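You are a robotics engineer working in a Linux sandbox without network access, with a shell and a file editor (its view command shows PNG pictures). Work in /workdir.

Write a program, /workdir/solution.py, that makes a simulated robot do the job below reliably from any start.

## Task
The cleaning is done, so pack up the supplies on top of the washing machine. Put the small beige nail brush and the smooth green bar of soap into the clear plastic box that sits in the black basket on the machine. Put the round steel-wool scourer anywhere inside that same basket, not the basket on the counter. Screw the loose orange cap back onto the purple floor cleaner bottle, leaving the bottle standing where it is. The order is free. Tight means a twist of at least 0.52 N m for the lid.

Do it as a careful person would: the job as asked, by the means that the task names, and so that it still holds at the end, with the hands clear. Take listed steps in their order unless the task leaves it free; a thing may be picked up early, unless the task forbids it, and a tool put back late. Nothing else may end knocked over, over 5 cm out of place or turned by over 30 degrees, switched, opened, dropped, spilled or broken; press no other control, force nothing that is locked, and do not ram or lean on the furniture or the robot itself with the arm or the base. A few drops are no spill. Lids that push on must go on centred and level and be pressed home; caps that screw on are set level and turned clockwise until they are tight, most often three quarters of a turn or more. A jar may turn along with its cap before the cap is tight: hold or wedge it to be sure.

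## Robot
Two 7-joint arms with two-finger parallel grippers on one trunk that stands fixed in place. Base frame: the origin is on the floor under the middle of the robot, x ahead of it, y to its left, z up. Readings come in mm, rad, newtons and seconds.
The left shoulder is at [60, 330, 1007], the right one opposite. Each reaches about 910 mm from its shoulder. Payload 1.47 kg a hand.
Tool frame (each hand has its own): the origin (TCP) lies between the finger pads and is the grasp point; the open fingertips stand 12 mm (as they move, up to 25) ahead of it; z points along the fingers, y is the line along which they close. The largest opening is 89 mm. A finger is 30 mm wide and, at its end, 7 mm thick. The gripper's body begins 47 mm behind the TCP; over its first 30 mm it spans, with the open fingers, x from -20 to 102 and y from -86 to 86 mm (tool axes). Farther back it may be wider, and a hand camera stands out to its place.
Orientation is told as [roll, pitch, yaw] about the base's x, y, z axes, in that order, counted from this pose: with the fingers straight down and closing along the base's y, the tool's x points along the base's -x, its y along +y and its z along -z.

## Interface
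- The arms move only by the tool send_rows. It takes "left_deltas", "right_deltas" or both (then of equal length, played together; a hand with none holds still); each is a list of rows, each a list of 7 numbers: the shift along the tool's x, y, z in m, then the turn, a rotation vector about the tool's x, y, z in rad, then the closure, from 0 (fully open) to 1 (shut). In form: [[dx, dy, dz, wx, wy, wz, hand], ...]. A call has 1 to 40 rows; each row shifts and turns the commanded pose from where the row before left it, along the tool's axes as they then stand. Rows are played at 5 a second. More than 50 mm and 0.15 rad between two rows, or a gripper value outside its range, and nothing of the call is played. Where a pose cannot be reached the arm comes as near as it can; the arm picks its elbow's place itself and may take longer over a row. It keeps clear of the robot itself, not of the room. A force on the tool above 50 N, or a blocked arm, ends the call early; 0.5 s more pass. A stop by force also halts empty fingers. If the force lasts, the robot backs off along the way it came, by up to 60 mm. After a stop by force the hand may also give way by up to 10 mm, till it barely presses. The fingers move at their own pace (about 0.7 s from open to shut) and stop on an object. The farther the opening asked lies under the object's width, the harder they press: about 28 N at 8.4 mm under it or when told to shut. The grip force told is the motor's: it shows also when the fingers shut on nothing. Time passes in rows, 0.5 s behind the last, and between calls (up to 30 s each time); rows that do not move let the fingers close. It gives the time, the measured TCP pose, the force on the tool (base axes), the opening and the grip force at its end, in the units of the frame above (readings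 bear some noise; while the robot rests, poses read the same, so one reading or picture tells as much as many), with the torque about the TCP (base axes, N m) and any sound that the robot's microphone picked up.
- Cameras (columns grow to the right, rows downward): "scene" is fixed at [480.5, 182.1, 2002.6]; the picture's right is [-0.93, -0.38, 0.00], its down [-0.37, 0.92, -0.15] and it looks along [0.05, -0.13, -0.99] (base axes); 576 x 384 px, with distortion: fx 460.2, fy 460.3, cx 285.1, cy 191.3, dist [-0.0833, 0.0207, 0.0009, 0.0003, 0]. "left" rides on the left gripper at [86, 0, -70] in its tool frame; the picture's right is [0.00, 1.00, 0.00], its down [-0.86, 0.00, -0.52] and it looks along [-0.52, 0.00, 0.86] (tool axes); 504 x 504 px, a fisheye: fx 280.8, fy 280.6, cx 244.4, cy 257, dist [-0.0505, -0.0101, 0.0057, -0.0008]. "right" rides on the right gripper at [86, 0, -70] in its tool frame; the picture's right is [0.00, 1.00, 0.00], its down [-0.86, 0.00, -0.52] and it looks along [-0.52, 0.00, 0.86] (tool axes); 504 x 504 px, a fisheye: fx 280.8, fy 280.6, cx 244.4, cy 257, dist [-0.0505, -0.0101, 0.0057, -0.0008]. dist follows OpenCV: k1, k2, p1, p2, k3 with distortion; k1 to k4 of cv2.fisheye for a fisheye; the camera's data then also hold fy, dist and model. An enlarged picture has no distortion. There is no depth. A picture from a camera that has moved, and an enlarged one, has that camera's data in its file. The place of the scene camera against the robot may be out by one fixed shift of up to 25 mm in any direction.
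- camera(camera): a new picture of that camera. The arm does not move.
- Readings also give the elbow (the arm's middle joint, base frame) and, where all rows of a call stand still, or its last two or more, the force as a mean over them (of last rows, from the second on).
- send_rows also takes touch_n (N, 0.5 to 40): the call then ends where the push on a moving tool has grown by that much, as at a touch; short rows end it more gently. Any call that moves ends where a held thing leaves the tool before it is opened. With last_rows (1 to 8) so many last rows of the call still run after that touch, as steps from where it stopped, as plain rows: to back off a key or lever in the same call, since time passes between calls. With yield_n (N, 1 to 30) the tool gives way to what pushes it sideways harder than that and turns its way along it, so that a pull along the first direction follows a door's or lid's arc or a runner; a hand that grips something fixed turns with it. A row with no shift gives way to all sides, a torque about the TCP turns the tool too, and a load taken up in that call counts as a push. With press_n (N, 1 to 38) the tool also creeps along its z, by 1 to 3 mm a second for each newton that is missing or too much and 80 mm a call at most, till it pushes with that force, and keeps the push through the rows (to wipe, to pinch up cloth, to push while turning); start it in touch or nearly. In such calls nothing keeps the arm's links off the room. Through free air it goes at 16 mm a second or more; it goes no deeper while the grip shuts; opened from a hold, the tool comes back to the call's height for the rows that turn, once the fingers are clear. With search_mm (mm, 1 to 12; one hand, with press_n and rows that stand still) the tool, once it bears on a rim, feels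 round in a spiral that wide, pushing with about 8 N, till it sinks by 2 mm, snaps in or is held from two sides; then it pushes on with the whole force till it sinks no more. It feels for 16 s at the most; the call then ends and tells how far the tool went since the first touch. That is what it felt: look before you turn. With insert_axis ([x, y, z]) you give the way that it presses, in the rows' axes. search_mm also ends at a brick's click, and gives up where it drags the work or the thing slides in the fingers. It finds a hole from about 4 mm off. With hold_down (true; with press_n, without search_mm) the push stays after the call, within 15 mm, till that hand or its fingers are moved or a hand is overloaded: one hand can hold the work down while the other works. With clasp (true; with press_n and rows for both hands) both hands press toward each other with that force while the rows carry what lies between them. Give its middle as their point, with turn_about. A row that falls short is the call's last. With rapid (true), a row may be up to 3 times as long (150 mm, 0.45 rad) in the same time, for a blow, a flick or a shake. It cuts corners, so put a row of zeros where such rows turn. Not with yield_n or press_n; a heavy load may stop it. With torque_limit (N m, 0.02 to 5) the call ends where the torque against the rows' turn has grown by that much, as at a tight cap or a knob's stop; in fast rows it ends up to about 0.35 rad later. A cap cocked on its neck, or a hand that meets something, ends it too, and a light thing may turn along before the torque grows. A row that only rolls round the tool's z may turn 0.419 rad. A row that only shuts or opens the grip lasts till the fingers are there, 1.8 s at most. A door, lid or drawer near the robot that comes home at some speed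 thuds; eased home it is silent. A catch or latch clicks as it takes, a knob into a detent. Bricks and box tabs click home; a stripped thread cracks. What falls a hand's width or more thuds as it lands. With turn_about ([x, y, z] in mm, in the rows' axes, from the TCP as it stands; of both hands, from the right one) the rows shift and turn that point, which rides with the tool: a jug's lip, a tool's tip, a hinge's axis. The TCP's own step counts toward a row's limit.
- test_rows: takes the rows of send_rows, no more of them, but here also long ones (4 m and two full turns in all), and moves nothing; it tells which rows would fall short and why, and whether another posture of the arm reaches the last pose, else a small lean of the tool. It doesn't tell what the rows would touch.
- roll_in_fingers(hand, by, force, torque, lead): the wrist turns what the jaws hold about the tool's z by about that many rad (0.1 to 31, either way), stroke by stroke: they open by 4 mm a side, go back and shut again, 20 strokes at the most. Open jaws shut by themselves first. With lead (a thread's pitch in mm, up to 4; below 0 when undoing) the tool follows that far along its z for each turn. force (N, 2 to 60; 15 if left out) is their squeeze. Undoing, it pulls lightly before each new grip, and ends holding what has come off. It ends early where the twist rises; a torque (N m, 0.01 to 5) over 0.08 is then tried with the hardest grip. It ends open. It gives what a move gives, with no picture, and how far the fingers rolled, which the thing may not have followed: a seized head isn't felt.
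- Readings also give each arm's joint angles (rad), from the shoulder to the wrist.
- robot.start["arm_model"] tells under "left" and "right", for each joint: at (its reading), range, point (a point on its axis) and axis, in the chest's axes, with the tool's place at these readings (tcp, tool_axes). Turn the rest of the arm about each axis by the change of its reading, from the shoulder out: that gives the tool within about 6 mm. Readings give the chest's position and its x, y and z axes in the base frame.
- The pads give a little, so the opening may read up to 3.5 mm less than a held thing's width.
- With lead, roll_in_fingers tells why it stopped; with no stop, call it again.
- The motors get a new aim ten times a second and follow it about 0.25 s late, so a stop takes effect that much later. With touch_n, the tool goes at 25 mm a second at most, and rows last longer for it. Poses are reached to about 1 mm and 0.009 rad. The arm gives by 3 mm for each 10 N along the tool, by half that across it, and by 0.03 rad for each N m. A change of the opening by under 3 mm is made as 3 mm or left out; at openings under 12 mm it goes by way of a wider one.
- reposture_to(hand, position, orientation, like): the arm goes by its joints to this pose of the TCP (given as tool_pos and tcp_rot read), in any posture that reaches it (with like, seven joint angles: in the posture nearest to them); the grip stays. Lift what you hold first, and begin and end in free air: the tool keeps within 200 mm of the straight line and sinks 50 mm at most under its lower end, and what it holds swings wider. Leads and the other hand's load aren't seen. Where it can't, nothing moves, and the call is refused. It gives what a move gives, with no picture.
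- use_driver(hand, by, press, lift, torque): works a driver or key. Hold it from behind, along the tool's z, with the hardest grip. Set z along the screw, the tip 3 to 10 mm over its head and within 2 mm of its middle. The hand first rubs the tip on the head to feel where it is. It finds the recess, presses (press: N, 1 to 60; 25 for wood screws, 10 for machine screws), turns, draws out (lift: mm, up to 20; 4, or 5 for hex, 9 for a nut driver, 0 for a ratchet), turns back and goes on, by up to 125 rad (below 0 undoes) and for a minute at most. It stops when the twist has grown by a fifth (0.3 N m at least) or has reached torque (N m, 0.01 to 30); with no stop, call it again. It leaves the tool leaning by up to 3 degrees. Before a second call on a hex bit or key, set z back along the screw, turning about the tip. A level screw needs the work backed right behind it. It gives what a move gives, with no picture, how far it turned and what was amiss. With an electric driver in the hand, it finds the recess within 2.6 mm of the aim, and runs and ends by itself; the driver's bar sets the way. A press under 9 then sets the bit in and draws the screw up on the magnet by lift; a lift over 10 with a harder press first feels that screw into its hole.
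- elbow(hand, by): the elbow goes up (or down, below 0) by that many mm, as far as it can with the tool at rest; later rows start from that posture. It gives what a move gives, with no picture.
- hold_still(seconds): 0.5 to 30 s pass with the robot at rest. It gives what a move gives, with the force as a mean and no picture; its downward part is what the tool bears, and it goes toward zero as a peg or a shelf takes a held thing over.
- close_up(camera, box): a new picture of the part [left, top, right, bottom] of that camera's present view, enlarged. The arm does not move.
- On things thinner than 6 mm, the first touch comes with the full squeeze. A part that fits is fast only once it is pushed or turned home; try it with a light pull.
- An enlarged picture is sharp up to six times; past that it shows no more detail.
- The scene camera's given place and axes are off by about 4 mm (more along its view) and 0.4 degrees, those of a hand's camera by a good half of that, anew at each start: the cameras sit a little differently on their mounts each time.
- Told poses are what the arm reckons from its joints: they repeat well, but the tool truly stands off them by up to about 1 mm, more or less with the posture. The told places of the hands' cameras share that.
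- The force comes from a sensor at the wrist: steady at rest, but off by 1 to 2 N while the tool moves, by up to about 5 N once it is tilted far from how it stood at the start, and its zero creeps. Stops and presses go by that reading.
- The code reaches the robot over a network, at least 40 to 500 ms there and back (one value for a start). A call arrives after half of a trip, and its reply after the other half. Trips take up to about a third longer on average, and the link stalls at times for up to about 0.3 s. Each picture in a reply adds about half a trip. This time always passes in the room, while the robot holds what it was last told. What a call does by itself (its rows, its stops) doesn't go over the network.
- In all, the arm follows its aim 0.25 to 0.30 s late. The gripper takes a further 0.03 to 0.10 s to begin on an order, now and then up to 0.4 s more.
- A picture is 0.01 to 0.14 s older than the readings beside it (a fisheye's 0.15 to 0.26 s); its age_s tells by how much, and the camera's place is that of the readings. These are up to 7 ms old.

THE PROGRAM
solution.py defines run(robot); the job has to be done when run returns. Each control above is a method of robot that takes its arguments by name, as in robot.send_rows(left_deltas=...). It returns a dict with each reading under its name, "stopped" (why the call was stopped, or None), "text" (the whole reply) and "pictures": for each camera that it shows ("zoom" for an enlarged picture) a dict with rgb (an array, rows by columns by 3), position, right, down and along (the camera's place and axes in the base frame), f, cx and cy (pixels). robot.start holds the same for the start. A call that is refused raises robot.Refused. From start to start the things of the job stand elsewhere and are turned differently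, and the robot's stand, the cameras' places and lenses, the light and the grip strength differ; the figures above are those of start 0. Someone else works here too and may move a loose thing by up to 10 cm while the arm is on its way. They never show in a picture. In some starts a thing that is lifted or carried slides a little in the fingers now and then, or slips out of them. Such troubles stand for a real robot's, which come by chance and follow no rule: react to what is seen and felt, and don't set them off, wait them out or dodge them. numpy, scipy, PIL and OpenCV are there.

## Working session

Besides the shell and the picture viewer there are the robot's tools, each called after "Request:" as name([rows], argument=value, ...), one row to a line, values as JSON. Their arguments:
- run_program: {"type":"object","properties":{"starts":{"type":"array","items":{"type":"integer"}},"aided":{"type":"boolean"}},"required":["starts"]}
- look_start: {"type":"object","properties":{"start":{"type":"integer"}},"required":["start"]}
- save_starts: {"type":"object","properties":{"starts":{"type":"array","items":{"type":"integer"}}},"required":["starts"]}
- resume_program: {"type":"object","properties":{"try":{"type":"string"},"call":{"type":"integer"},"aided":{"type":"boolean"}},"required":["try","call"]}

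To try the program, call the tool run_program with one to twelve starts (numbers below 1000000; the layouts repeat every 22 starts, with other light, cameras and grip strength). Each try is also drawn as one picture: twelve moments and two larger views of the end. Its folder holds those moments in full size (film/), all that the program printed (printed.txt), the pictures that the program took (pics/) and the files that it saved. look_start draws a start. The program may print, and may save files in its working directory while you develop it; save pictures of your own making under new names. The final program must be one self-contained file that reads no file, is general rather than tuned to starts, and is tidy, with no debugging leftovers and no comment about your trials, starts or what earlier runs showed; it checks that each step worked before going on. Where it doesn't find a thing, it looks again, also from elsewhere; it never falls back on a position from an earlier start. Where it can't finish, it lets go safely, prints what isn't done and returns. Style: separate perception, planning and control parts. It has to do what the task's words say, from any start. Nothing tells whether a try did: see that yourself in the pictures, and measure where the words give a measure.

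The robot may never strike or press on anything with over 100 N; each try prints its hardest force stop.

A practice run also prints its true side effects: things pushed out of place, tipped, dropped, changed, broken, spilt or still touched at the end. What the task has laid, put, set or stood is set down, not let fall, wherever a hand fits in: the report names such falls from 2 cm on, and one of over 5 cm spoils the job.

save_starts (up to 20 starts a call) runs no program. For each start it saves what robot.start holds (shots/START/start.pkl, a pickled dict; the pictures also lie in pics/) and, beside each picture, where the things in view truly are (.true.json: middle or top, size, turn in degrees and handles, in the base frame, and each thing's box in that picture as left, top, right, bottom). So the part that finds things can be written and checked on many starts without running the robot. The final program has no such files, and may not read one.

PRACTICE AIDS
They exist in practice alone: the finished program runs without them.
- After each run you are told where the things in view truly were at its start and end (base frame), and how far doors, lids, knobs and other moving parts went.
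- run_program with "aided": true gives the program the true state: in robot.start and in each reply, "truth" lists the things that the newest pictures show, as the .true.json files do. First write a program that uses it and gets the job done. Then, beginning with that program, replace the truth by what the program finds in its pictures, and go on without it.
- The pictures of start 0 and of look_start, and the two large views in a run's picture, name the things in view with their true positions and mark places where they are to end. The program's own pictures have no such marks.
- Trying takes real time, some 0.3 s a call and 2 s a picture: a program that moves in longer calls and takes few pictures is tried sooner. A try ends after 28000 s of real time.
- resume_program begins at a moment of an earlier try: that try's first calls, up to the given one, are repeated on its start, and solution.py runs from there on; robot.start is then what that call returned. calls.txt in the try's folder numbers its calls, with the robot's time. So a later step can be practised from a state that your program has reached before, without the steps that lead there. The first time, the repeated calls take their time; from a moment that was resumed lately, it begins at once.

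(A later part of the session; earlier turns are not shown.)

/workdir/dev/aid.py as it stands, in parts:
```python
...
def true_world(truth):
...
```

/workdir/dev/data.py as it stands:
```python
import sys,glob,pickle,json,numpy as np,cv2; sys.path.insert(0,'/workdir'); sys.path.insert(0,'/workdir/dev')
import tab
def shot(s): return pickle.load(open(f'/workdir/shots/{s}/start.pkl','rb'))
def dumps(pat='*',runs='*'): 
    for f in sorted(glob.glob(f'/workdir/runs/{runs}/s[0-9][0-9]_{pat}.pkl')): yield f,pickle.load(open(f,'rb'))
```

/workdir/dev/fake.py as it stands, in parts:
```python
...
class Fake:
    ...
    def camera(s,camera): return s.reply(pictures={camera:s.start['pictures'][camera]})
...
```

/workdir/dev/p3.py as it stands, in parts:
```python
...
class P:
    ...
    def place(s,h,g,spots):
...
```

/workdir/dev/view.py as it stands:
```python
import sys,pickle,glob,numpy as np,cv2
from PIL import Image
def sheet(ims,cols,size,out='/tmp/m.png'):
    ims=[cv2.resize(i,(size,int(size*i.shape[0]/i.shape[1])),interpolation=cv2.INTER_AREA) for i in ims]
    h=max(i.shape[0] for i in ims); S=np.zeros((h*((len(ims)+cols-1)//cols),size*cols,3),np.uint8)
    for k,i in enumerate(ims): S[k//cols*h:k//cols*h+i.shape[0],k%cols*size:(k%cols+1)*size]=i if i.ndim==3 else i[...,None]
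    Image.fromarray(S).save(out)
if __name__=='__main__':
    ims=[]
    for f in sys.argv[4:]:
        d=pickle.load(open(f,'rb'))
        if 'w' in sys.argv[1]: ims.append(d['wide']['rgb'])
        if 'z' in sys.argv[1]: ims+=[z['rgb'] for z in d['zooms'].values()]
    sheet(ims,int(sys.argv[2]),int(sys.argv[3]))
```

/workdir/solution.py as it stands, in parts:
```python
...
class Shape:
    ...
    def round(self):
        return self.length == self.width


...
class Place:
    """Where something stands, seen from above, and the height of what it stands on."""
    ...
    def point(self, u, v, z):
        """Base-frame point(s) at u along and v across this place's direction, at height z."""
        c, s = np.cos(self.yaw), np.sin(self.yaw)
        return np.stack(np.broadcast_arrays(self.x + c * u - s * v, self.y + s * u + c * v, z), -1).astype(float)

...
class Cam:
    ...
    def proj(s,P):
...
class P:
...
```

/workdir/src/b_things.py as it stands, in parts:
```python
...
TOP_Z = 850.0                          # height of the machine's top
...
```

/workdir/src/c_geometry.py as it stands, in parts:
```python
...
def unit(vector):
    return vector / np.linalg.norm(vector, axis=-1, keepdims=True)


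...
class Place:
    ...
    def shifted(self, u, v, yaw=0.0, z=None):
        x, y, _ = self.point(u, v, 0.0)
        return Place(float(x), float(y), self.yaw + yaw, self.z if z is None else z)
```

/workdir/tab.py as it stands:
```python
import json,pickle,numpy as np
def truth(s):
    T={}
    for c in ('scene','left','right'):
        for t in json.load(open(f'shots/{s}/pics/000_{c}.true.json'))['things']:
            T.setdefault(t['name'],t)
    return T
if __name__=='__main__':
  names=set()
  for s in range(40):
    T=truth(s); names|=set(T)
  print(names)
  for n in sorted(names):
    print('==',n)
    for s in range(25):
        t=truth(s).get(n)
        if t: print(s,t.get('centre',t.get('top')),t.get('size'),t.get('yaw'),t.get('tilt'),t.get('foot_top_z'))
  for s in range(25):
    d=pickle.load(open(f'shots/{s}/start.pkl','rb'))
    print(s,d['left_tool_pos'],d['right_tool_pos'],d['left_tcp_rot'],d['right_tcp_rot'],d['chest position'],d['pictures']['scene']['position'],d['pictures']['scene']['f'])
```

View /tmp/m2.png

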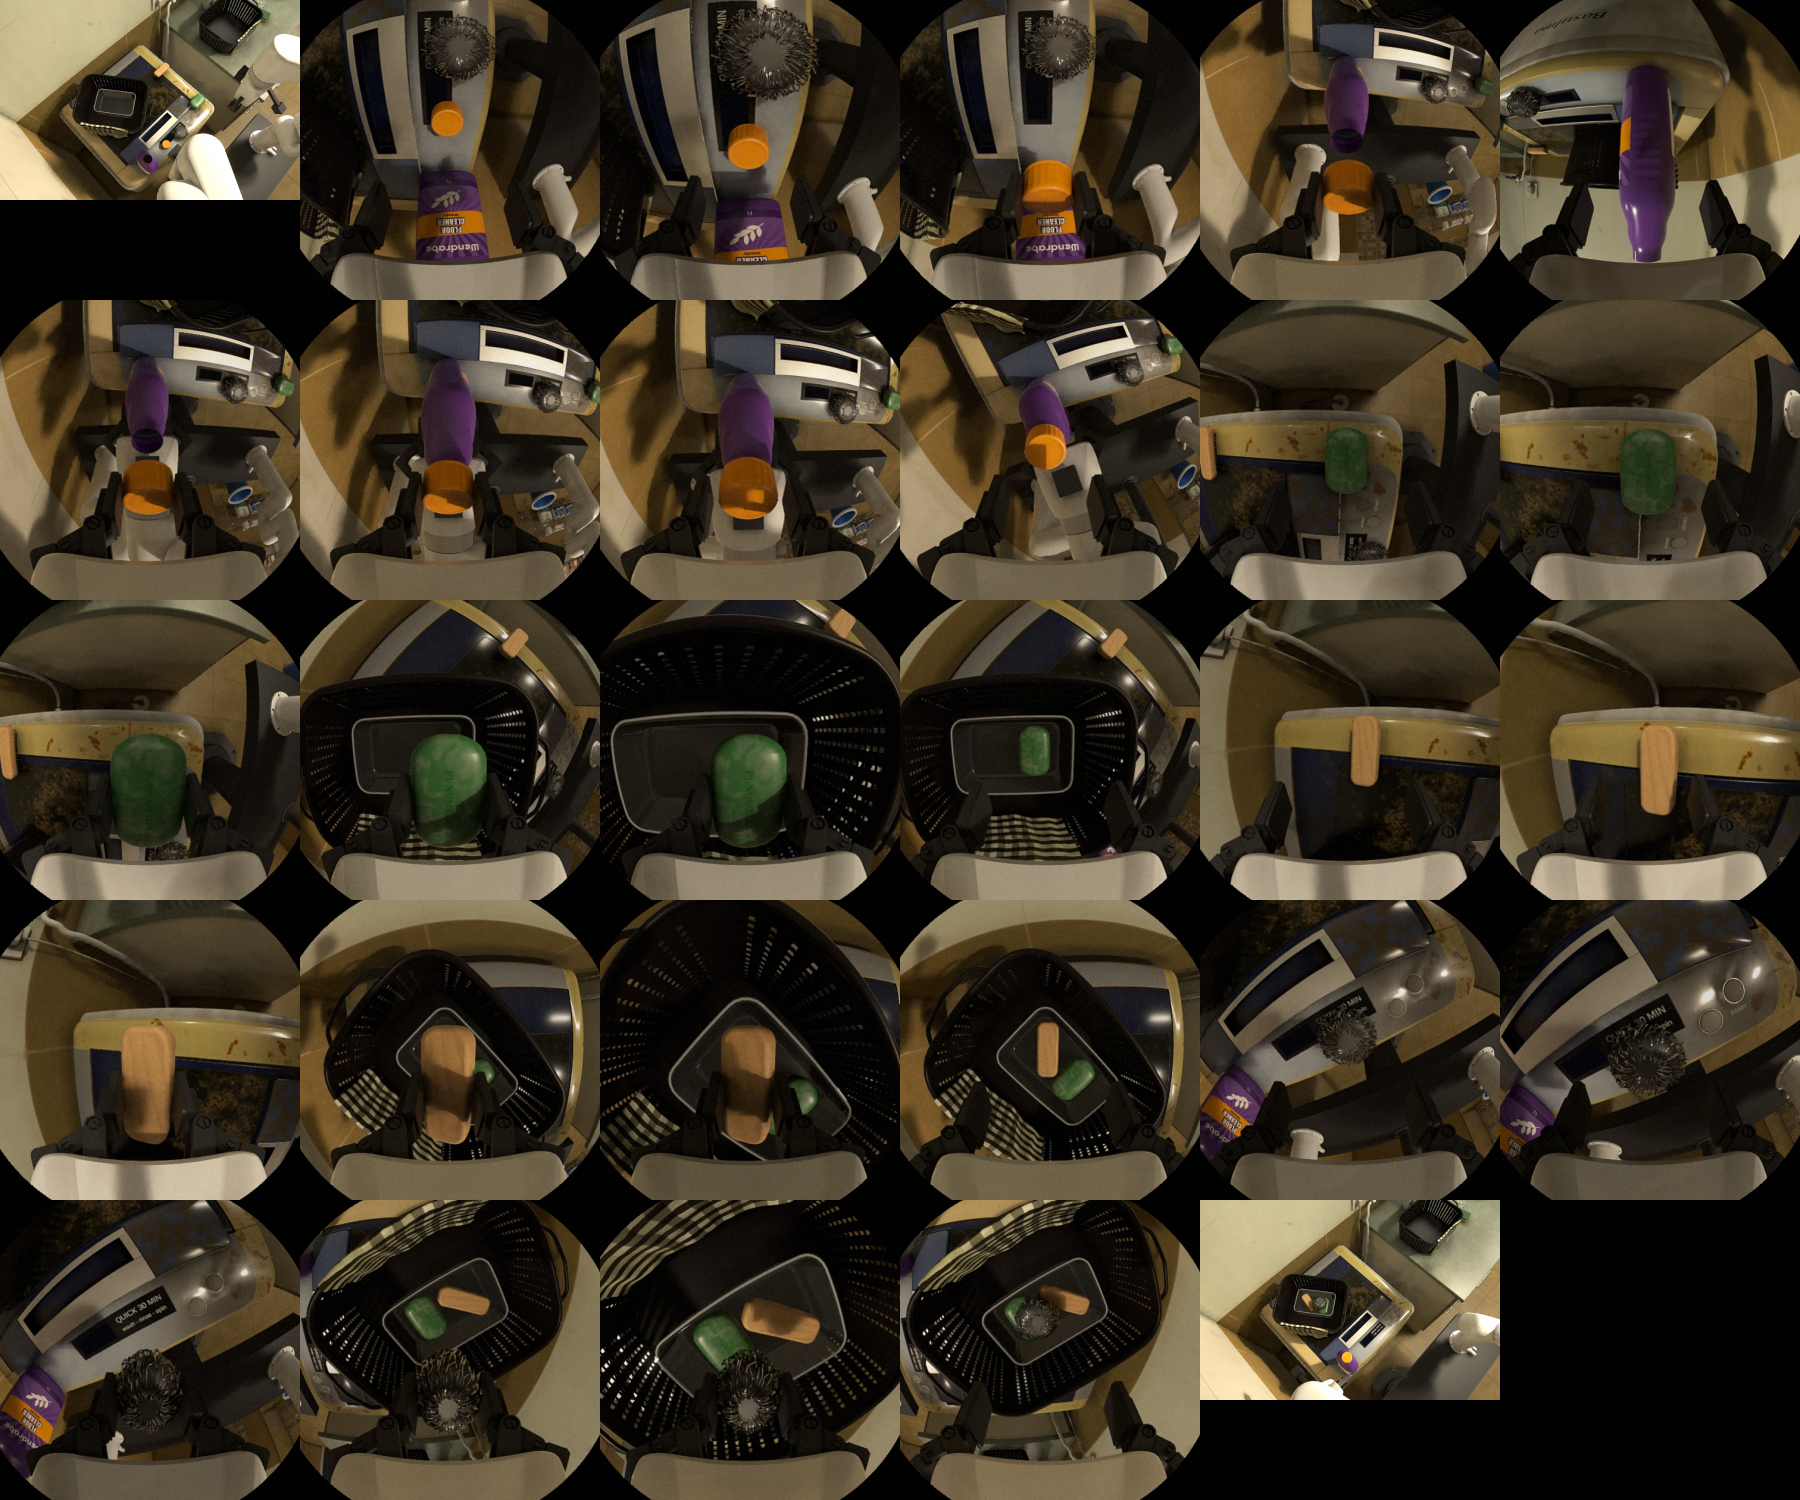

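View /tmp/m.png

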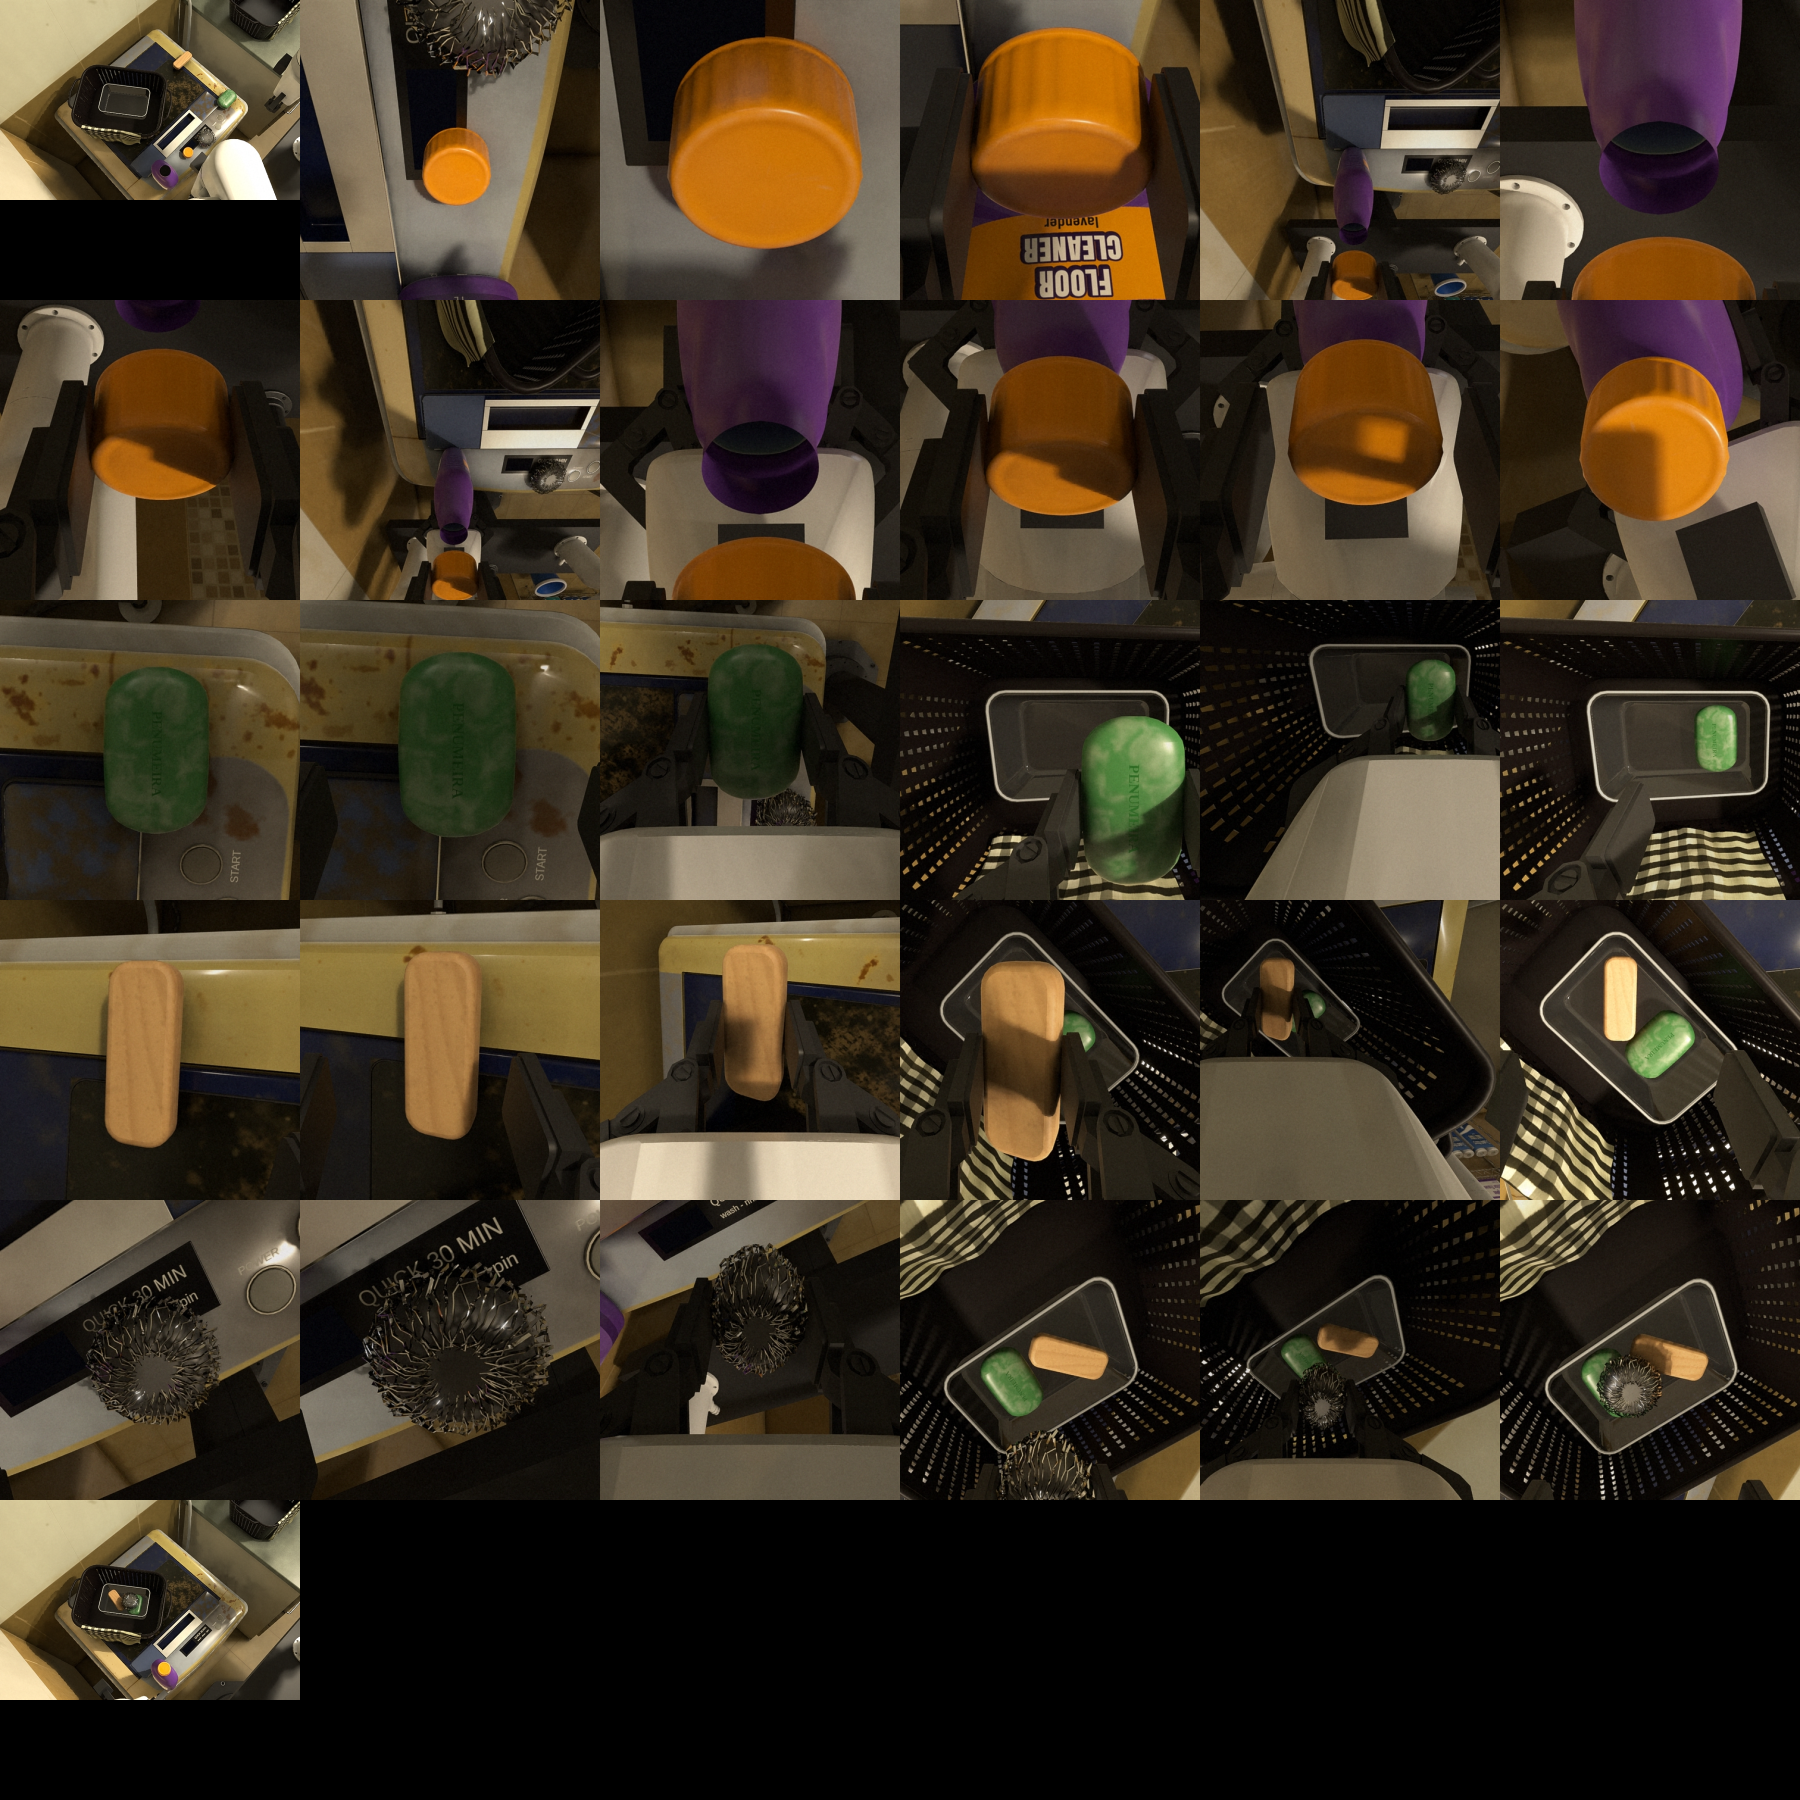

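```bash
cd /workdir && cat > dev/c3.py <<'E'
from data import *
from solution import *
import collections
U,V=np.meshgrid(np.r_[-176:-158:4.],np.arange(-80,100,6.))
def meas(p,m):
    c=Cam(p); P=m.point(U,V,857.); uv=c.proj(P).reshape(-1,2); h,w=c.rgb.shape[:2]
    ok=(uv[:,0]>2)&(uv[:,0]<w-2)&(uv[:,1]>2)&(uv[:,1]<h*.8)&((P.reshape(-1,3)-c.o)@c.A[2]>20)
    if ok.mean()<.8: return None
    x=c.rgb[uv[ok,1].astype(int),uv[ok,0].astype(int)].astype(float)+4
    x=np.median(x,0); return x.round(0),np.log(x[[0,2]]/x[1]).round(2)
for run in ('011_start45','011_start52','010_start19'):
    print(run)
    for f,d in dumps('*',run):
        m=Place(**d['machine']); r=meas(d['wide'],m)
        x=np.median(d['wide']['rgb'][460:490,150:350].reshape(-1,3),0)+4. if d['hand']!='scene' else np.ones(3)
        print('  ',f.split('/')[-1][:-4].ljust(22),d['hand'].ljust(6),r,'body',x,np.log(x[[0,2]]/x[1]).round(2))
E
cd dev && python3 c3.py | head -70
```

```text
011_start45
   s00_scene              scene  (array([229., 218., 187.]), array([ 0.05, -0.15])) body [1. 1. 1.] [0. 0.]
   s01_entry_cap          left   (array([120., 107.,  83.]), array([ 0.11, -0.25])) body [154. 141. 120.] [ 0.09 -0.16]
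   s02_rise_cap           left   (array([116., 101.,  79.]), array([ 0.13, -0.25])) body [153. 140. 118.] [ 0.09 -0.17]
   s03_held_cap           left   (array([130., 115.,  91.]), array([ 0.12, -0.23])) body [166. 152. 130.] [ 0.09 -0.16]
   s04_hover_bottle       left   (array([243., 234., 208.]), array([ 0.04, -0.12])) body [117. 102.  76.] [ 0.14 -0.29]
   s05_holder_bottle      right  (array([127., 120.,  96.]), array([ 0.06, -0.23])) body [73. 64. 48.] [ 0.13 -0.29]
   s06_held_bottle        left   (array([233., 229., 209.]), array([ 0.02, -0.09])) body [111.  97.  73.] [ 0.13 -0.28]
   s07_seated             left   (array([243., 238., 217.]), array([ 0.02, -0.09])) body [113. 100.  75.] [ 0.12 -0.29]
   s08_centred            left   (array([246., 238., 211.]), array([ 0.03, -0.12])) body [119. 104.  79.] [ 0.13 -0.27]
   s09_capped             left   (array([232., 219., 190.]), array([ 0.06, -0.14])) body [115. 103.  80.] [ 0.11 -0.25]
   s10_entry_soap         left   None body [162. 148. 126.] [ 0.09 -0.16]
   s11_rise_soap          left   None body [138. 126. 104.] [ 0.09 -0.19]
   s12_held_soap          left   None body [174. 160. 136.] [ 0.08 -0.16]
   s13_over_soap          left   (array([28., 24., 18.]), array([ 0.18, -0.29])) body [165. 151. 127.] [ 0.09 -0.17]
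   s14_low_soap           left   (array([8., 7., 5.]), array([ 0.13, -0.34])) body [157. 144. 121.] [ 0.09 -0.17]
   s15_after_soap         left   (array([23., 20., 13.]), array([ 0.17, -0.41])) body [166. 152. 127.] [ 0.09 -0.18]
   s16_entry_brush        left   None body [189. 175. 150.] [ 0.08 -0.15]
   s17_rise_brush         left   None body [200. 183. 157.] [ 0.09 -0.15]
   s18_held_brush         left   None body [207. 191. 164.] [ 0.08 -0.15]
   s19_over_brush         left   None body [118. 105.  78.] [ 0.12 -0.3 ]
   s20_low_brush          left   None body [97. 87. 66.] [ 0.11 -0.28]
   s21_after_brush        left   None body [115. 103.  77.] [ 0.11 -0.29]
   s22_entry_scourer      left   (array([114.,  99.,  77.]), array([ 0.14, -0.25])) body [104.  94.  75.] [ 0.1  -0.23]
   s23_rise_scourer       left   (array([110.,  94.,  71.]), array([ 0.16, -0.28])) body [97. 87. 70.] [ 0.11 -0.22]
   s24_held_scourer       left   (array([103.,  88.,  68.]), array([ 0.16, -0.26])) body [100.  91.  73.] [ 0.09 -0.22]
   s25_over_scourer       left   (array([10.,  9.,  7.]), array([ 0.11, -0.25])) body [123. 106.  78.] [ 0.15 -0.31]
   s26_low_scourer        left   None body [112.  96.  70.] [ 0.15 -0.32]
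   s27_after_scourer      left   (array([12.,  9.,  7.]), array([ 0.29, -0.25])) body [135. 116.  86.] [ 0.15 -0.3 ]
   s28_end                scene  (array([220., 208., 180.]), array([ 0.06, -0.14])) body [1. 1. 1.] [0. 0.]
011_start52
   s00_scene              scene  (array([185., 171., 148.]), array([ 0.08, -0.14])) body [1. 1. 1.] [0. 0.]
   s01_entry_cap          left   (array([119., 106.,  86.]), array([ 0.12, -0.21])) body [160. 146. 126.] [ 0.09 -0.15]
   s02_rise_cap           left   (array([110.,  97.,  78.]), array([ 0.13, -0.22])) body [152. 139. 118.] [ 0.09 -0.16]
   s03_held_cap           left   (array([109.,  96.,  78.]), array([ 0.12, -0.21])) body [148. 135. 116.] [ 0.09 -0.15]
   s04_hover_bottle       left   (array([220., 202., 172.]), array([ 0.09, -0.16])) body [107.  96.  78.] [ 0.11 -0.21]
   s05_holder_bottle      right  (array([124., 111.,  86.]), array([ 0.11, -0.26])) body [67. 54. 37.] [ 0.22 -0.38]
   s06_held_bottle        left   (array([212., 194., 166.]), array([ 0.09, -0.16])) body [103.  92.  75.] [ 0.11 -0.2 ]
   s07_seated             left   (array([217., 199., 170.]), array([ 0.09, -0.16])) body [100.  90.  74.] [ 0.11 -0.2 ]
   s08_centred            left   (array([210., 192., 164.]), array([ 0.09, -0.16])) body [103.  92.  76.] [ 0.11 -0.19]
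   s09_capped             left   (array([189., 172., 146.]), array([ 0.09, -0.16])) body [157. 143. 122.] [ 0.09 -0.16]
   s10_entry_soap         left   None body [193. 176. 154.] [ 0.09 -0.13]
   s11_rise_soap          left   None body [175. 160. 140.] [ 0.09 -0.13]
   s12_held_soap          left   None body [197. 181. 158.] [ 0.08 -0.14]
   s13_over_soap          left   (array([228., 214., 187.]), array([ 0.06, -0.13])) body [93. 84. 66.] [ 0.1  -0.24]
   s14_low_soap           left   (array([7., 6., 5.]), array([ 0.15, -0.18])) body [94. 85. 67.] [ 0.1  -0.24]
   s15_after_soap         left   (array([249., 234., 205.]), array([ 0.06, -0.13])) body [103.  93.  73.] [ 0.1  -0.24]
   s16_entry_brush        right  None body [81. 70. 52.] [ 0.15 -0.3 ]
   s17_rise_brush         right  None body [81. 71. 56.] [ 0.13 -0.24]
   s18_held_brush         right  None body [79. 68. 51.] [ 0.15 -0.29]
   s19_over_brush         right  (array([100.,  83.,  64.]), array([ 0.19, -0.26])) body [85. 73. 57.] [ 0.15 -0.25]
   s20_low_brush          right  (array([88., 76., 58.]), array([ 0.15, -0.27])) body [76. 65. 50.] [ 0.16 -0.26]
   s21_after_brush        right  (array([96., 80., 62.]), array([ 0.18, -0.25])) body [81. 69. 54.] [ 0.16 -0.25]
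   s22_entry_brush        left   (array([141., 125., 103.]), array([ 0.12, -0.19])) body [111. 100.  80.] [ 0.1  -0.22]
   s23_rise_brush         left   None body [101.  92.  73.] [ 0.09 -0.23]
   s24_held_brush         left   (array([109.,  84.,  52.]), array([ 0.27, -0.47])) body [103.  93.  74.] [ 0.1  -0.23]
   s25_over_brush         left   None body [110.  96.  72.] [ 0.14 -0.29]
   s26_low_brush          left   None body [94. 81. 60.] [ 0.15 -0.3 ]
   s27_after_brush        left   None body [98. 85. 64.] [ 0.14 -0.28]
   s28_entry_scourer      left   (array([90., 79., 62.]), array([ 0.14, -0.23])) body [85. 75. 57.] [ 0.13 -0.27]
   s29_rise_scourer       left   (array([96., 80., 63.]), array([ 0.18, -0.25])) body [93. 82. 64.] [ 0.13 -0.25]
   s30_held_scourer       left   (array([85., 73., 57.]), array([ 0.15, -0.25])) body [90. 80. 61.] [ 0.12 -0.27]
   s31_over_scourer       left   (array([232., 221., 196.]), array([ 0.05, -0.12])) body [95. 85. 65.] [ 0.11 -0.27]
   s32_low_scourer        left   None body [103.  92.  71.] [ 0.11 -0.26]
   s33_after_scourer      left   (array([27., 22., 14.]), array([ 0.2 , -0.45])) body [102.  90.  69.] [ 0.13 -0.27]
   s34_end                scene  (array([184., 172., 148.]), array([ 0.07, -0.15])) body [1. 1. 1.] [0. 0.]
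010_start19
   s00_scene              scene  (array([170., 161., 133.]), array([ 0.06, -0.19])) body [1. 1. 1.] [0. 0.]
   s01_entry_soap         left   None body [137. 130. 109.] [ 0.05 -0.18]
   s02_rise_soap          left   None body [119. 113.  94.] [ 0.05 -0.18]Exception ignored on flushing sys.stdout:
BrokenPipeError: [Errno 32] Broken pipe
```

```bash
cd /workdir
cat > src/d1_view.py <<'E'


# ======================================================================================
# Perception: pictures, top views and contours
# ======================================================================================

class View:
    """One picture with its camera. Colour is told as tone, redness and blueness, all of them logarithms."""

    def __init__(self, picture, shift=(0.0, 0.0, 0.0), tint=(0.0, 0.0)):
        self.eye = np.array(picture["position"], float) + shift
        self.axes = Rotation.from_matrix(np.array([picture["right"], picture["down"], picture["along"]], float)).as_matrix()
        self.focal = np.array([picture["f"], picture.get("fy", picture["f"])], float)
        self.middle = np.array([picture["cx"], picture["cy"]], float)
        self.model, self.dist = picture.get("model"), picture.get("dist")
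        rgb = np.asarray(picture["rgb"], np.float32) + 4
        self.size = np.array(rgb.shape[1::-1])
        self.tone = np.log(rgb.mean(2))
        logs = np.log(cv2.GaussianBlur(rgb, (0, 0), 0.8))
        self.redness = logs[..., 0] - logs[..., 1] - np.float32(tint[0])
        self.blueness = logs[..., 2] - logs[..., 1] - np.float32(tint[1])

    def project(self, points):
        """Pixel (column, row) of base-frame points."""
        local = (points - self.eye) @ self.axes.T
        flat = local[..., :2] / np.maximum(local[..., 2:], 1e-3)
        radius = np.linalg.norm(flat, axis=-1, keepdims=True) + 1e-9
        if self.model == "fisheye":
            angle = np.arctan(radius)
            flat = flat / radius * angle * np.polyval([*self.dist[::-1], 1], angle ** 2)
        elif self.model:
            k1, k2, p1, p2, k3 = self.dist
            squared = np.minimum(radius, 1.2) ** 2
            flat = flat * (np.polyval([k3, k2, k1, 1], squared) + 2 * flat @ [[p2], [p1]]) + squared * (p2, p1)
        return flat * self.focal + self.middle

    def margin(self, points):
        """How far inside the picture points lie, in pixels."""
        pixels = self.project(points)
        inside = np.minimum(pixels, self.size - 1 - pixels).min(-1)
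        if self.model == "fisheye":
            inside = np.minimum(inside, 0.56 * self.size[0] - np.linalg.norm(pixels - self.middle, axis=-1))
        return inside

    def scale(self, point):
        """Pixels for each mm at a point."""
        across = np.cross(unit(point - self.eye), self.axes[:2])
        return float(np.linalg.norm(self.project(point + across) - self.project(point), axis=1).mean())


def sample(image, pixels):
    """An image's values at pixels (rows, columns, 2)."""
    pixels = np.clip(pixels, -10, 5000).astype(np.float32)
    return cv2.remap(image, pixels[..., 0], pixels[..., 1], cv2.INTER_LINEAR, borderMode=cv2.BORDER_REPLICATE)


class TopView:
    """A square of the level plane at height z round a place, as a picture shows it, in cells."""

    def __init__(self, view, place, half, z, cell):
        self.view, self.place, self.cell = view, place, cell
        self.u, self.v = grid(half, cell)
        self.points = place.point(self.u, self.v, z)
        self.pixels, self.seen = view.project(self.points), view.margin(self.points) > 0

    def of(self, image):
        blur = 0.4 * self.cell * self.view.scale(self.points[len(self.u) // 2, len(self.u) // 2])
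        return sample(cv2.GaussianBlur(image, (0, 0), min(blur, 8)) if blur > 0.6 else image, self.pixels)

    def smooth(self, values, width):
        return cv2.GaussianBlur(values, (0, 0), width / self.cell)

    def match(self, values, pattern):
        """How well a pattern fits the values with its middle at each cell."""
        return cv2.filter2D(np.float32(values * self.seen), -1, np.float32(pattern), borderType=cv2.BORDER_CONSTANT)

    def scan(self, layers, patterns, half, yaws):
        """The best fit at each cell of patterns(u, v), one for each layer, turned by any of the yaws; and that yaw."""
        u, v = grid(half, self.cell)
        turned = (patterns(*Place(0, 0, yaw).local(np.stack([u, v], -1))) for yaw in yaws)
        scores = np.array([sum(map(self.match, layers, pattern)) for pattern in turned])
        return scores.max(0), np.asarray(yaws)[scores.argmax(0)]

    def peaks(self, score, yaw, apart, count=1):
        """The best cells as (score, place), each at least so far from the others."""
        score, yaw, found = score.copy(), np.broadcast_to(yaw, score.shape), []
        while len(found) < count and score.max() > 0:
            at = np.unravel_index(score.argmax(), score.shape)
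            distance = np.hypot(self.u - self.u[at], self.v - self.v[at])
            weight = np.maximum(score - 0.9 * score[at], 0) * (distance < 3 * self.cell)
            u, v = (np.average(axis, weights=weight) for axis in (self.u, self.v))
            found.append((float(score[at]), self.place.shifted(u, v, yaw[at])))
            score[distance < apart] = 0
        return found


def grid(half, cell):
    steps = np.arange(-(half // cell), half // cell + 1) * cell
    return np.meshgrid(steps, steps, indexing="ij")


def band(distance, start, end):
    """Weights that add up to one over the cells whose distance lies between start and end."""
    weights = np.clip(np.minimum(distance - start, end - distance) / 3 + 0.5, 0, 1)
    return weights / weights.sum()


def ramp(values, zero, one):
    return np.clip((values - zero) / (one - zero), 0, 1)
E
cat > src/d2_find.py <<'E'


# ======================================================================================
# Perception: finding the machine and what stands on it
# ======================================================================================

# The fields of the machine's top in the order that they cover each other: from u to u, from v to v, tone and blueness.
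TOP_FIELDS = ((-280, 277, -287, 308, 0.9, -0.4), (-182, 220, -222, 237, -0.7, -0.1), (115, 220, -222, 237, -0.5, 0.7),
              (220, 277, -222, 237, 0.6, 0.1), (-265, -183, -220, 222, 0.6, 0.1), (-182, -102, -205, 225, 0.1, 0.2),
              (-230, -195, -95, 52, -0.9, 0.1), (-182, -108, -95, 110, 1.2, 0.0), (-150, -118, -85, 100, -1.0, 0.4))


def locate_machine(view, near, reach, yaws, cell):
    """The best fit of the fields of the machine's top within reach of a place: (score, place)."""
    top = TopView(view, near, reach + 400, TOP_Z + 2, cell)

    def detail(values):
        return np.clip(top.smooth(values, 0.8 * cell) - top.smooth(values, 6 * cell), -0.5, 0.5)

    def patterns(u, v):
        painted = np.zeros((2, *u.shape), np.float32)
        for u0, u1, v0, v1, *colour in TOP_FIELDS:
            cover = ramp(np.minimum(u - u0, u1 - u), -cell / 2, cell / 2) * ramp(np.minimum(v - v0, v1 - v), -cell / 2, cell / 2)
            painted += cover * (np.reshape(colour, (2, 1, 1)) - painted)
        details = np.array([detail(layer) for layer in painted])
        return details / (details ** 2).sum()

    score, yaw = top.scan([detail(top.of(view.tone)), detail(top.of(view.blueness))], patterns, 440, yaws)
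    return top.peaks(score * (np.hypot(top.u, top.v) < reach), yaw, reach)[0]
E
cat > dev/lib.py <<'E'
import glob,os,sys
sys.path.insert(0,'/workdir/dev'); os.chdir('/workdir')
from data import shot,dumps,tab,pickle,json
from view import sheet
for _f in sorted(glob.glob('/workdir/src/*.py'))+['/workdir/dev/aid.py']:
    exec(compile(open(_f).read(),_f,'exec'))
import time
E
cat > dev/d1.py <<'E'
from lib import *
for s in range(40):
    st=shot(s); m=true_world(list(tab.truth(s).values())).machine; t=time.time()
    v=View(st['pictures']['scene'])
    sc,p=locate_machine(v,Place(550,0),550,np.radians(np.arange(-90,91,4)),10.)
    t1=time.time()-t
    out='%d %.2f %s %.0f |'%(s,sc,np.round(m.local(p.xy)),np.degrees(p.yaw-m.yaw))
    for c in ('scene','left','right'):
        sc,q=locate_machine(View(st['pictures'][c]),p,50,np.radians(np.arange(-3,3.1,.5)),4.)
        out+=' %s %.2f %s %.1f'%(c,sc,np.round(m.local(q.xy)),np.degrees(q.yaw-m.yaw))
    print(out,'%.1f %.1f'%(t1,time.time()-t))
E
python3 dev/d1.py
```

```text
0 0.65 [9. 4.] -2 | scene 0.63 [8. 4.] 0.0 left 0.39 [ 6. -7.] -1.5 right 0.49 [-0. -6.] 0.0 0.2 0.7
1 0.59 [-10.  -8.] -2 | scene 0.66 [ -9. -10.] -0.5 left 0.46 [5. 2.] 0.0 right 0.49 [ 1. -0.] 0.0 0.2 0.7
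2 0.65 [-17.  -3.] 2 | scene 0.66 [-15.  -3.] 0.0 left 0.39 [ 5. -0.] -0.5 right 0.46 [ 7. -4.] 0.0 0.2 0.7
3 0.54 [25.  4.] 2 | scene 0.61 [26.  4.] 0.5 left 0.41 [ 2. -1.] -0.5 right 0.46 [-1.  2.] -0.5 0.2 0.7
4 0.54 [ 1. -7.] -2 | scene 0.59 [  3. -10.] 0.0 left 0.37 [ 1. -1.] -0.5 right 0.50 [ 5. -2.] -0.5 0.2 0.7
5 0.54 [-6. -8.] 2 | scene 0.57 [ -1. -12.] 0.0 left 0.35 [2. 0.] 0.0 right 0.22 [ 2. -9.] -1.0 0.2 0.7
6 0.62 [ 4. -7.] -2 | scene 0.61 [ 5. -6.] 0.0 left 0.40 [  3. -11.] -2.0 right 0.48 [ 2. -6.] -0.5 0.2 0.7
7 0.63 [-2. -9.] 2 | scene 0.63 [ -0. -11.] 0.0 left 0.37 [-2. -3.] -1.0 right 0.37 [ 1. -9.] -0.5 0.2 0.7
8 0.64 [-10.   5.] 2 | scene 0.60 [-8.  6.] 0.0 left 0.37 [-2. -2.] -1.0 right 0.33 [ 0. -6.] -0.5 0.2 0.7
9 0.62 [-9.  6.] 2 | scene 0.64 [-7.  6.] 0.0 left 0.40 [2. 2.] -1.0 right 0.45 [-0. -3.] 0.0 0.2 0.7
10 0.59 [-13.  13.] 2 | scene 0.60 [-12.  13.] 0.0 left 0.39 [-3. -1.] 0.0 right 0.35 [ 0. -7.] -1.0 0.2 0.7
11 0.63 [ 9. 11.] -2 | scene 0.60 [ 9. 12.] -0.5 left 0.44 [ 4. -0.] -1.0 right 0.53 [-1. -5.] 0.0 0.2 0.7
12 0.55 [-1.  3.] 2 | scene 0.64 [-2.  2.] -0.5 left 0.43 [ 3. -4.] -0.5 right 0.26 [ 1. -5.] -0.5 0.2 0.7
13 0.58 [11. 15.] -2 | scene 0.61 [12. 16.] 0.0 left 0.41 [1. 1.] -0.5 right 0.52 [ 2. -5.] 0.0 0.2 0.7
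14 0.53 [-1. 15.] -2 | scene 0.63 [-1. 10.] 0.0 left 0.38 [ 5. -1.] 0.0 right 0.46 [-0. -4.] 0.0 0.2 0.7
15 0.63 [-0. 13.] 2 | scene 0.66 [ 2. 12.] 0.0 left 0.40 [ 2. -2.] -0.5 right 0.49 [-1. -3.] -0.5 0.2 0.7
16 0.63 [-4.  4.] 2 | scene 0.66 [-3.  4.] 0.0 left 0.44 [-2.  0.] 0.0 right 0.45 [-2. -4.] 0.0 0.2 0.7
17 0.66 [  7. -11.] 2 | scene 0.67 [  7. -13.] 0.0 left 0.42 [ 1. -4.] 0.0 right 0.48 [ 4. -2.] -1.0 0.2 0.7
18 0.62 [ 9. 20.] 2 | scene 0.66 [11. 18.] 0.0 left 0.34 [ 2. -3.] 0.0 right 0.25 [ 2. -7.] -0.5 0.2 0.7
19 0.62 [-1.  6.] 2 | scene 0.65 [-0.  8.] 0.0 left 0.43 [ 3. -5.] -0.5 right 0.44 [ 5. -8.] -0.5 0.2 0.7
20 0.64 [-10.   8.] 2 | scene 0.63 [-9.  7.] 0.5 left 0.42 [ 4. -4.] 0.0 right 0.42 [ 0. -7.] -0.5 0.2 0.7
21 0.60 [10. -8.] -1 | scene 0.59 [ 9. -8.] 0.0 left 0.26 [7. 1.] 0.0 right 0.46 [-0.  0.] 0.0 0.2 0.7
22 0.63 [15. -1.] 2 | scene 0.62 [16. -3.] 0.0 left 0.39 [-0. -8.] -0.5 right 0.45 [ 1. -5.] 0.0 0.2 0.7
23 0.61 [ 0. 13.] -2 | scene 0.69 [ 1. 12.] 0.0 left 0.46 [ 1. -2.] -0.5 right 0.46 [-3. -1.] 0.5 0.2 0.7
24 0.58 [9. 2.] 2 | scene 0.64 [ 9. -0.] 0.0 left 0.39 [ 4. -7.] 0.0 right 0.21 [ 7. -5.] -0.5 0.2 0.7
25 0.63 [11. -7.] 2 | scene 0.67 [13. -9.] 0.0 left 0.41 [-3. -5.] -0.5 right 0.46 [ 0. -1.] 0.0 0.2 0.7
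26 0.48 [-1. -6.] -2 | scene 0.52 [ -3. -14.] 0.0 left 0.32 [-1. -6.] -1.5 right 0.47 [ 1. -2.] -0.5 0.2 0.7
27 0.57 [ 9. 20.] 2 | scene 0.58 [12. 15.] 0.0 left 0.36 [ 3. -0.] 1.0 right 0.47 [ 2. -4.] 0.0 0.2 0.7
28 0.62 [ -1. -18.] -2 | scene 0.60 [ -1. -17.] -0.5 left 0.40 [-2. -8.] -3.0 right 0.48 [ 1. -3.] -0.5 0.2 0.7
29 0.62 [-11.   3.] 2 | scene 0.64 [-10.   3.] 0.0 left 0.37 [1. 1.] -1.0 right 0.37 [2. 0.] -0.5 0.2 0.7
30 0.61 [ -1. -14.] -2 | scene 0.59 [  1. -13.] -0.5 left 0.34 [ 5. -5.] -2.5 right 0.26 [ 2. -8.] 0.0 0.2 0.7
31 0.62 [-11.  -3.] 2 | scene 0.66 [-10.  -3.] 0.0 left 0.39 [ 1. -1.] 0.0 right 0.42 [ 2. -5.] 0.0 0.2 0.7
32 0.56 [ 11. -15.] 2 | scene 0.55 [ 12. -18.] 0.0 left 0.39 [ 0. -0.] 0.0 right 0.38 [ 2. -1.] -1.0 0.2 0.7
33 0.59 [15. -1.] 2 | scene 0.54 [18. -0.] 0.0 left 0.42 [0. 2.] 0.5 right 0.29 [ -1. -11.] -0.5 0.2 0.7
34 0.62 [-14.  -1.] 2 | scene 0.65 [-12.  -1.] 0.0 left 0.43 [-4. -4.] -0.5 right 0.43 [ 2. -4.] -0.5 0.2 0.7
35 0.62 [-13.  -2.] -2 | scene 0.59 [-14.  -3.] 0.0 left 0.41 [ 0. -7.] -0.5 right 0.48 [ 2. -7.] 0.5 0.2 0.7
36 0.57 [-8. -2.] -2 | scene 0.61 [-7. -5.] 0.0 left 0.38 [ 1. -1.] -0.5 right 0.27 [ 6. -4.] -1.0 0.2 0.7
37 0.61 [ 0. 13.] 2 | scene 0.67 [ 1. 12.] 0.0 left 0.44 [ 5. -2.] 0.0 right 0.50 [ 0. -7.] -0.5 0.2 0.7
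38 0.60 [-7. 13.] 2 | scene 0.59 [-6. 14.] 0.0 left 0.42 [ 0. -2.] -0.5 right 0.43 [-2. -7.] -0.5 0.2 0.7
39 0.64 [11.  2.] 2 | scene 0.68 [13.  2.] 0.0 left 0.40 [-2.  3.] -1.0 right 0.47 [ 1. -6.] 0.0 0.2 0.7
```

```bash
cd /workdir && cat >> src/d1_view.py <<'E'


def contour_marks(view, image, model, values, spread, reach, line):
    """Where an image has an edge (or a bright line) near the outline of a convex model.

    For spots all round the outline: how each moves outward with the model's values, how far out
    the edge lies, both in mm, and how clear it is, from 0 to 1.
    """
    nudges = 0.01 * np.vstack([np.zeros(len(spread)), np.diag(spread)])
    points = np.array([model(values + nudge) for nudge in nudges])
    middle = points[0].mean(0)
    frame = np.linalg.svd([middle - view.eye])[2]
    local = (points[0] - view.eye) @ frame.T
    flat = 1000 * local[:, 1:] / local[:, :1]
    hull = cv2.convexHull(np.float32(flat), returnPoints=False)[:, 0]
    hull = np.r_[hull, hull[0]]
    along = np.r_[0, np.cumsum(np.linalg.norm(np.diff(flat[hull], axis=0), axis=1))]
    side, share = np.divmod(np.interp(np.linspace(0, along[-1], 100, endpoint=False), along, np.arange(len(hull))), 1)
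    starts, ends = points[:, hull[side.astype(int)]], points[:, hull[side.astype(int) + 1]]
    spots = starts + share[:, None] * (ends - starts)
    normals = unit(np.cross(ends[0] - starts[0], spots[0] - view.eye))
    normals *= np.sign(((spots[0] - middle) * normals).sum(1, keepdims=True))
    motion = ((spots[1:] - spots[0]) * normals).sum(2).T / (0.01 * spread)

    pixel = 1 / view.scale(middle)
    step = max(reach / 16, 0.35 * pixel)
    width, count = max(int(round(max(1.3, 1.3 * pixel) / step)), 2), max(int(reach / step), 4)
    offsets = step * np.arange(-count - 2 * width, count + 2 * width + 1)
    profile = sample(image, view.project(spots[0, :, None] + offsets[:, None] * normals[:, None]))
    profile = ndimage.gaussian_filter1d(profile, width / 2.5, axis=1)
    if line:
        strength = profile[:, 2 * width:-2 * width] - np.maximum(profile[:, :-4 * width], profile[:, 4 * width:])
    else:
        strength = profile[:, width:-3 * width] - profile[:, 3 * width:-width]
    offsets = offsets[2 * width:-2 * width]
    best = (strength * (1 - 0.4 * (offsets / offsets[-1]) ** 2)).argmax(1)
    peak = strength[np.arange(len(best)), best]
    summit = np.maximum(strength - 0.7 * peak[:, None], 1e-6) * (np.abs(offsets - offsets[best, None]) < 2 * width * step)
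    return motion, summit @ offsets / summit.sum(1), ramp(peak, 0.08, 0.4) * (view.margin(spots[0]) > 2), np.full(len(best), pixel)


def fit_contour(sights, model, guess, spread, reaches=(12, 6, 3, 2), line=False):
    """Fit a convex model's values to (view, image) pairs; also gives the share of its outline that is borne out."""
    guess, spread = np.array(guess, float), np.array(spread, float)
    values = guess.copy()
    for reach in reaches:
        marks = [contour_marks(view, image, model, values, spread, reach, line) for view, image in sights]
        motion, offset, clarity, pixel = map(np.concatenate, zip(*marks))
        tolerance, change = 0.35 * reach + 0.5 * pixel, np.zeros(len(values))
        for looseness in (3, 2, 1.5, 1, 1):
            support = clarity / (1 + ((offset - motion @ change) / (looseness * tolerance)) ** 2) ** 2
            weighted = motion.T * support / (1 + pixel ** 2) / 4
            change = np.linalg.solve(weighted @ motion + np.diag(spread ** -2.0), weighted @ offset + (guess - values) / spread ** 2)
        values += change
    return values, float(support.mean())
E
cat >> src/d2_find.py <<'E'


def colour_cast(view, machine):
    """The redness and blueness that a camera shows for the white handle of the machine's lid."""
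    bar = machine.point(*np.meshgrid(np.arange(-176, -158, 4), np.arange(-80, 100, 6)), TOP_Z + 7)
    tone, redness, blueness = (sample(layer, view.project(bar)) for layer in (view.tone, view.redness, view.blueness))
    bright = tone >= np.percentile(tone, 65)
    return np.array([np.median(redness[bright]), np.median(blueness[bright])])


def likeness(view, name):
    """How much each pixel has the colour of a thing, from 0 to 1."""
    red, blue = view.redness, view.blueness
    if name == "soap":
        return ramp(np.minimum(-red, 0.05 - blue), 0.0, 0.25)
    if name == "bottle":
        return ramp(np.minimum(1.4 * red, blue), 0.05, 0.4)
    bright = ramp(view.tone - np.log(0.5 * np.exp(np.percentile(view.tone, 90)) + 60), -1.5, -0.9)
    if name == "cap":
        return ramp(np.minimum(2.2 * red, -blue), 0.35, 0.8) * bright
    return ramp(red + 0.3 * blue, -0.02, 0.11) * ramp(blue, -0.03, -0.2) * ramp(blue, -0.95, -0.7) * bright
E
cat >> dev/lib.py <<'E'
_T={}
def tints(s):
    if s not in _T:
        st=shot(s); m=true_world(list(tab.truth(s).values())).machine
        _T[s]={c:colour_cast(View(st['pictures'][c]),locate_machine(View(st['pictures'][c]),m,50,[0],4.)[1]) for c in ('scene','left','right')}
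    return _T[s]
def run_tints(run):
    if run not in _T:
        d=next(dumps('scene',run))[1]; m=Place(**d['machine']); t={}
        for c in ('scene','left','right'):
            f=f'/workdir/runs/{run}/pics/000_{c}'
            if not os.path.exists(f+'.png'): f=None
            t[c]=f
        s=int(run.split('start')[1]); _T[run]=tints(s)
    return _T[run]
E
ls runs/011_start45/pics | head -5; cat runs/011_start45/pics/$(ls runs/011_start45/pics | grep json | head -1); cat > dev/d2.py <<'E'
from lib import *
ims=[]
for s in (0,5,14,21,26,33):
    st=shot(s); print(s,tints(s))
    for c in ('scene','left'):
        v=View(st['pictures'][c],tint=tints(s)[c]); L={n:likeness(v,n) for n in ('soap','cap','brush','bottle')}
        im=sum(L[n][...,None]*np.array(col) for n,col in (('soap',(0,255,0)),('cap',(255,80,0)),('brush',(255,255,255)),('bottle',(120,0,255))))
        ims+=[st['pictures'][c]['rgb'][:384],np.uint8(np.clip(im,0,255))[:384]]
sheet(ims,4,450)
E
python3 dev/d2.py
```

```text
000_left.json
000_left.png
000_right.json
000_right.png
000_scene.json
{"position": [189.8, 162.7, 1373.5], "right": [-0.001, 1.0, 0.0003], "down": [0.8563, 0.0007, 0.5164], "along": [0.5164, 0.0007, -0.8563], "f": 280.8, "cx": 244.4, "cy": 257.0, "fy": 280.6, "dist": [-0.0505, -0.0101, 0.0057, -0.0008], "model": "fisheye", "age_s": 0.211}0 {'scene': array([ 0.05, -0.2 ], dtype=float32), 'left': array([ 0.1 , -0.25], dtype=float32), 'right': array([ 0.08, -0.24], dtype=float32)}
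5 {'scene': array([ 0.07, -0.2 ], dtype=float32), 'left': array([ 0.1 , -0.23], dtype=float32), 'right': array([ 0.08, -0.25], dtype=float32)}
14 {'scene': array([ 0.13, -0.22], dtype=float32), 'left': array([ 0.02, -0.19], dtype=float32), 'right': array([ 0.08, -0.22], dtype=float32)}
21 {'scene': array([ 0.12, -0.21], dtype=float32), 'left': array([ 0.07, -0.24], dtype=float32), 'right': array([ 0.12, -0.27], dtype=float32)}
26 {'scene': array([ 0.07, -0.2 ], dtype=float32), 'left': array([ 0.08, -0.24], dtype=float32), 'right': array([ 0.07, -0.23], dtype=float32)}
33 {'scene': array([ 0.1, -0.2], dtype=float32), 'left': array([ 0.08, -0.22], dtype=float32), 'right': array([ 0.14, -0.28], dtype=float32)}
```

Request:
save_starts(starts=[45,52,61])

```text
shots/45: start.pkl, pics/000_scene.true.json, pics/000_right.true.json, pics/000_left.true.json
shots/52: start.pkl, pics/000_scene.true.json, pics/000_right.true.json, pics/000_left.true.json
shots/61: start.pkl, pics/000_scene.true.json, pics/000_right.true.json, pics/000_left.true.json
```

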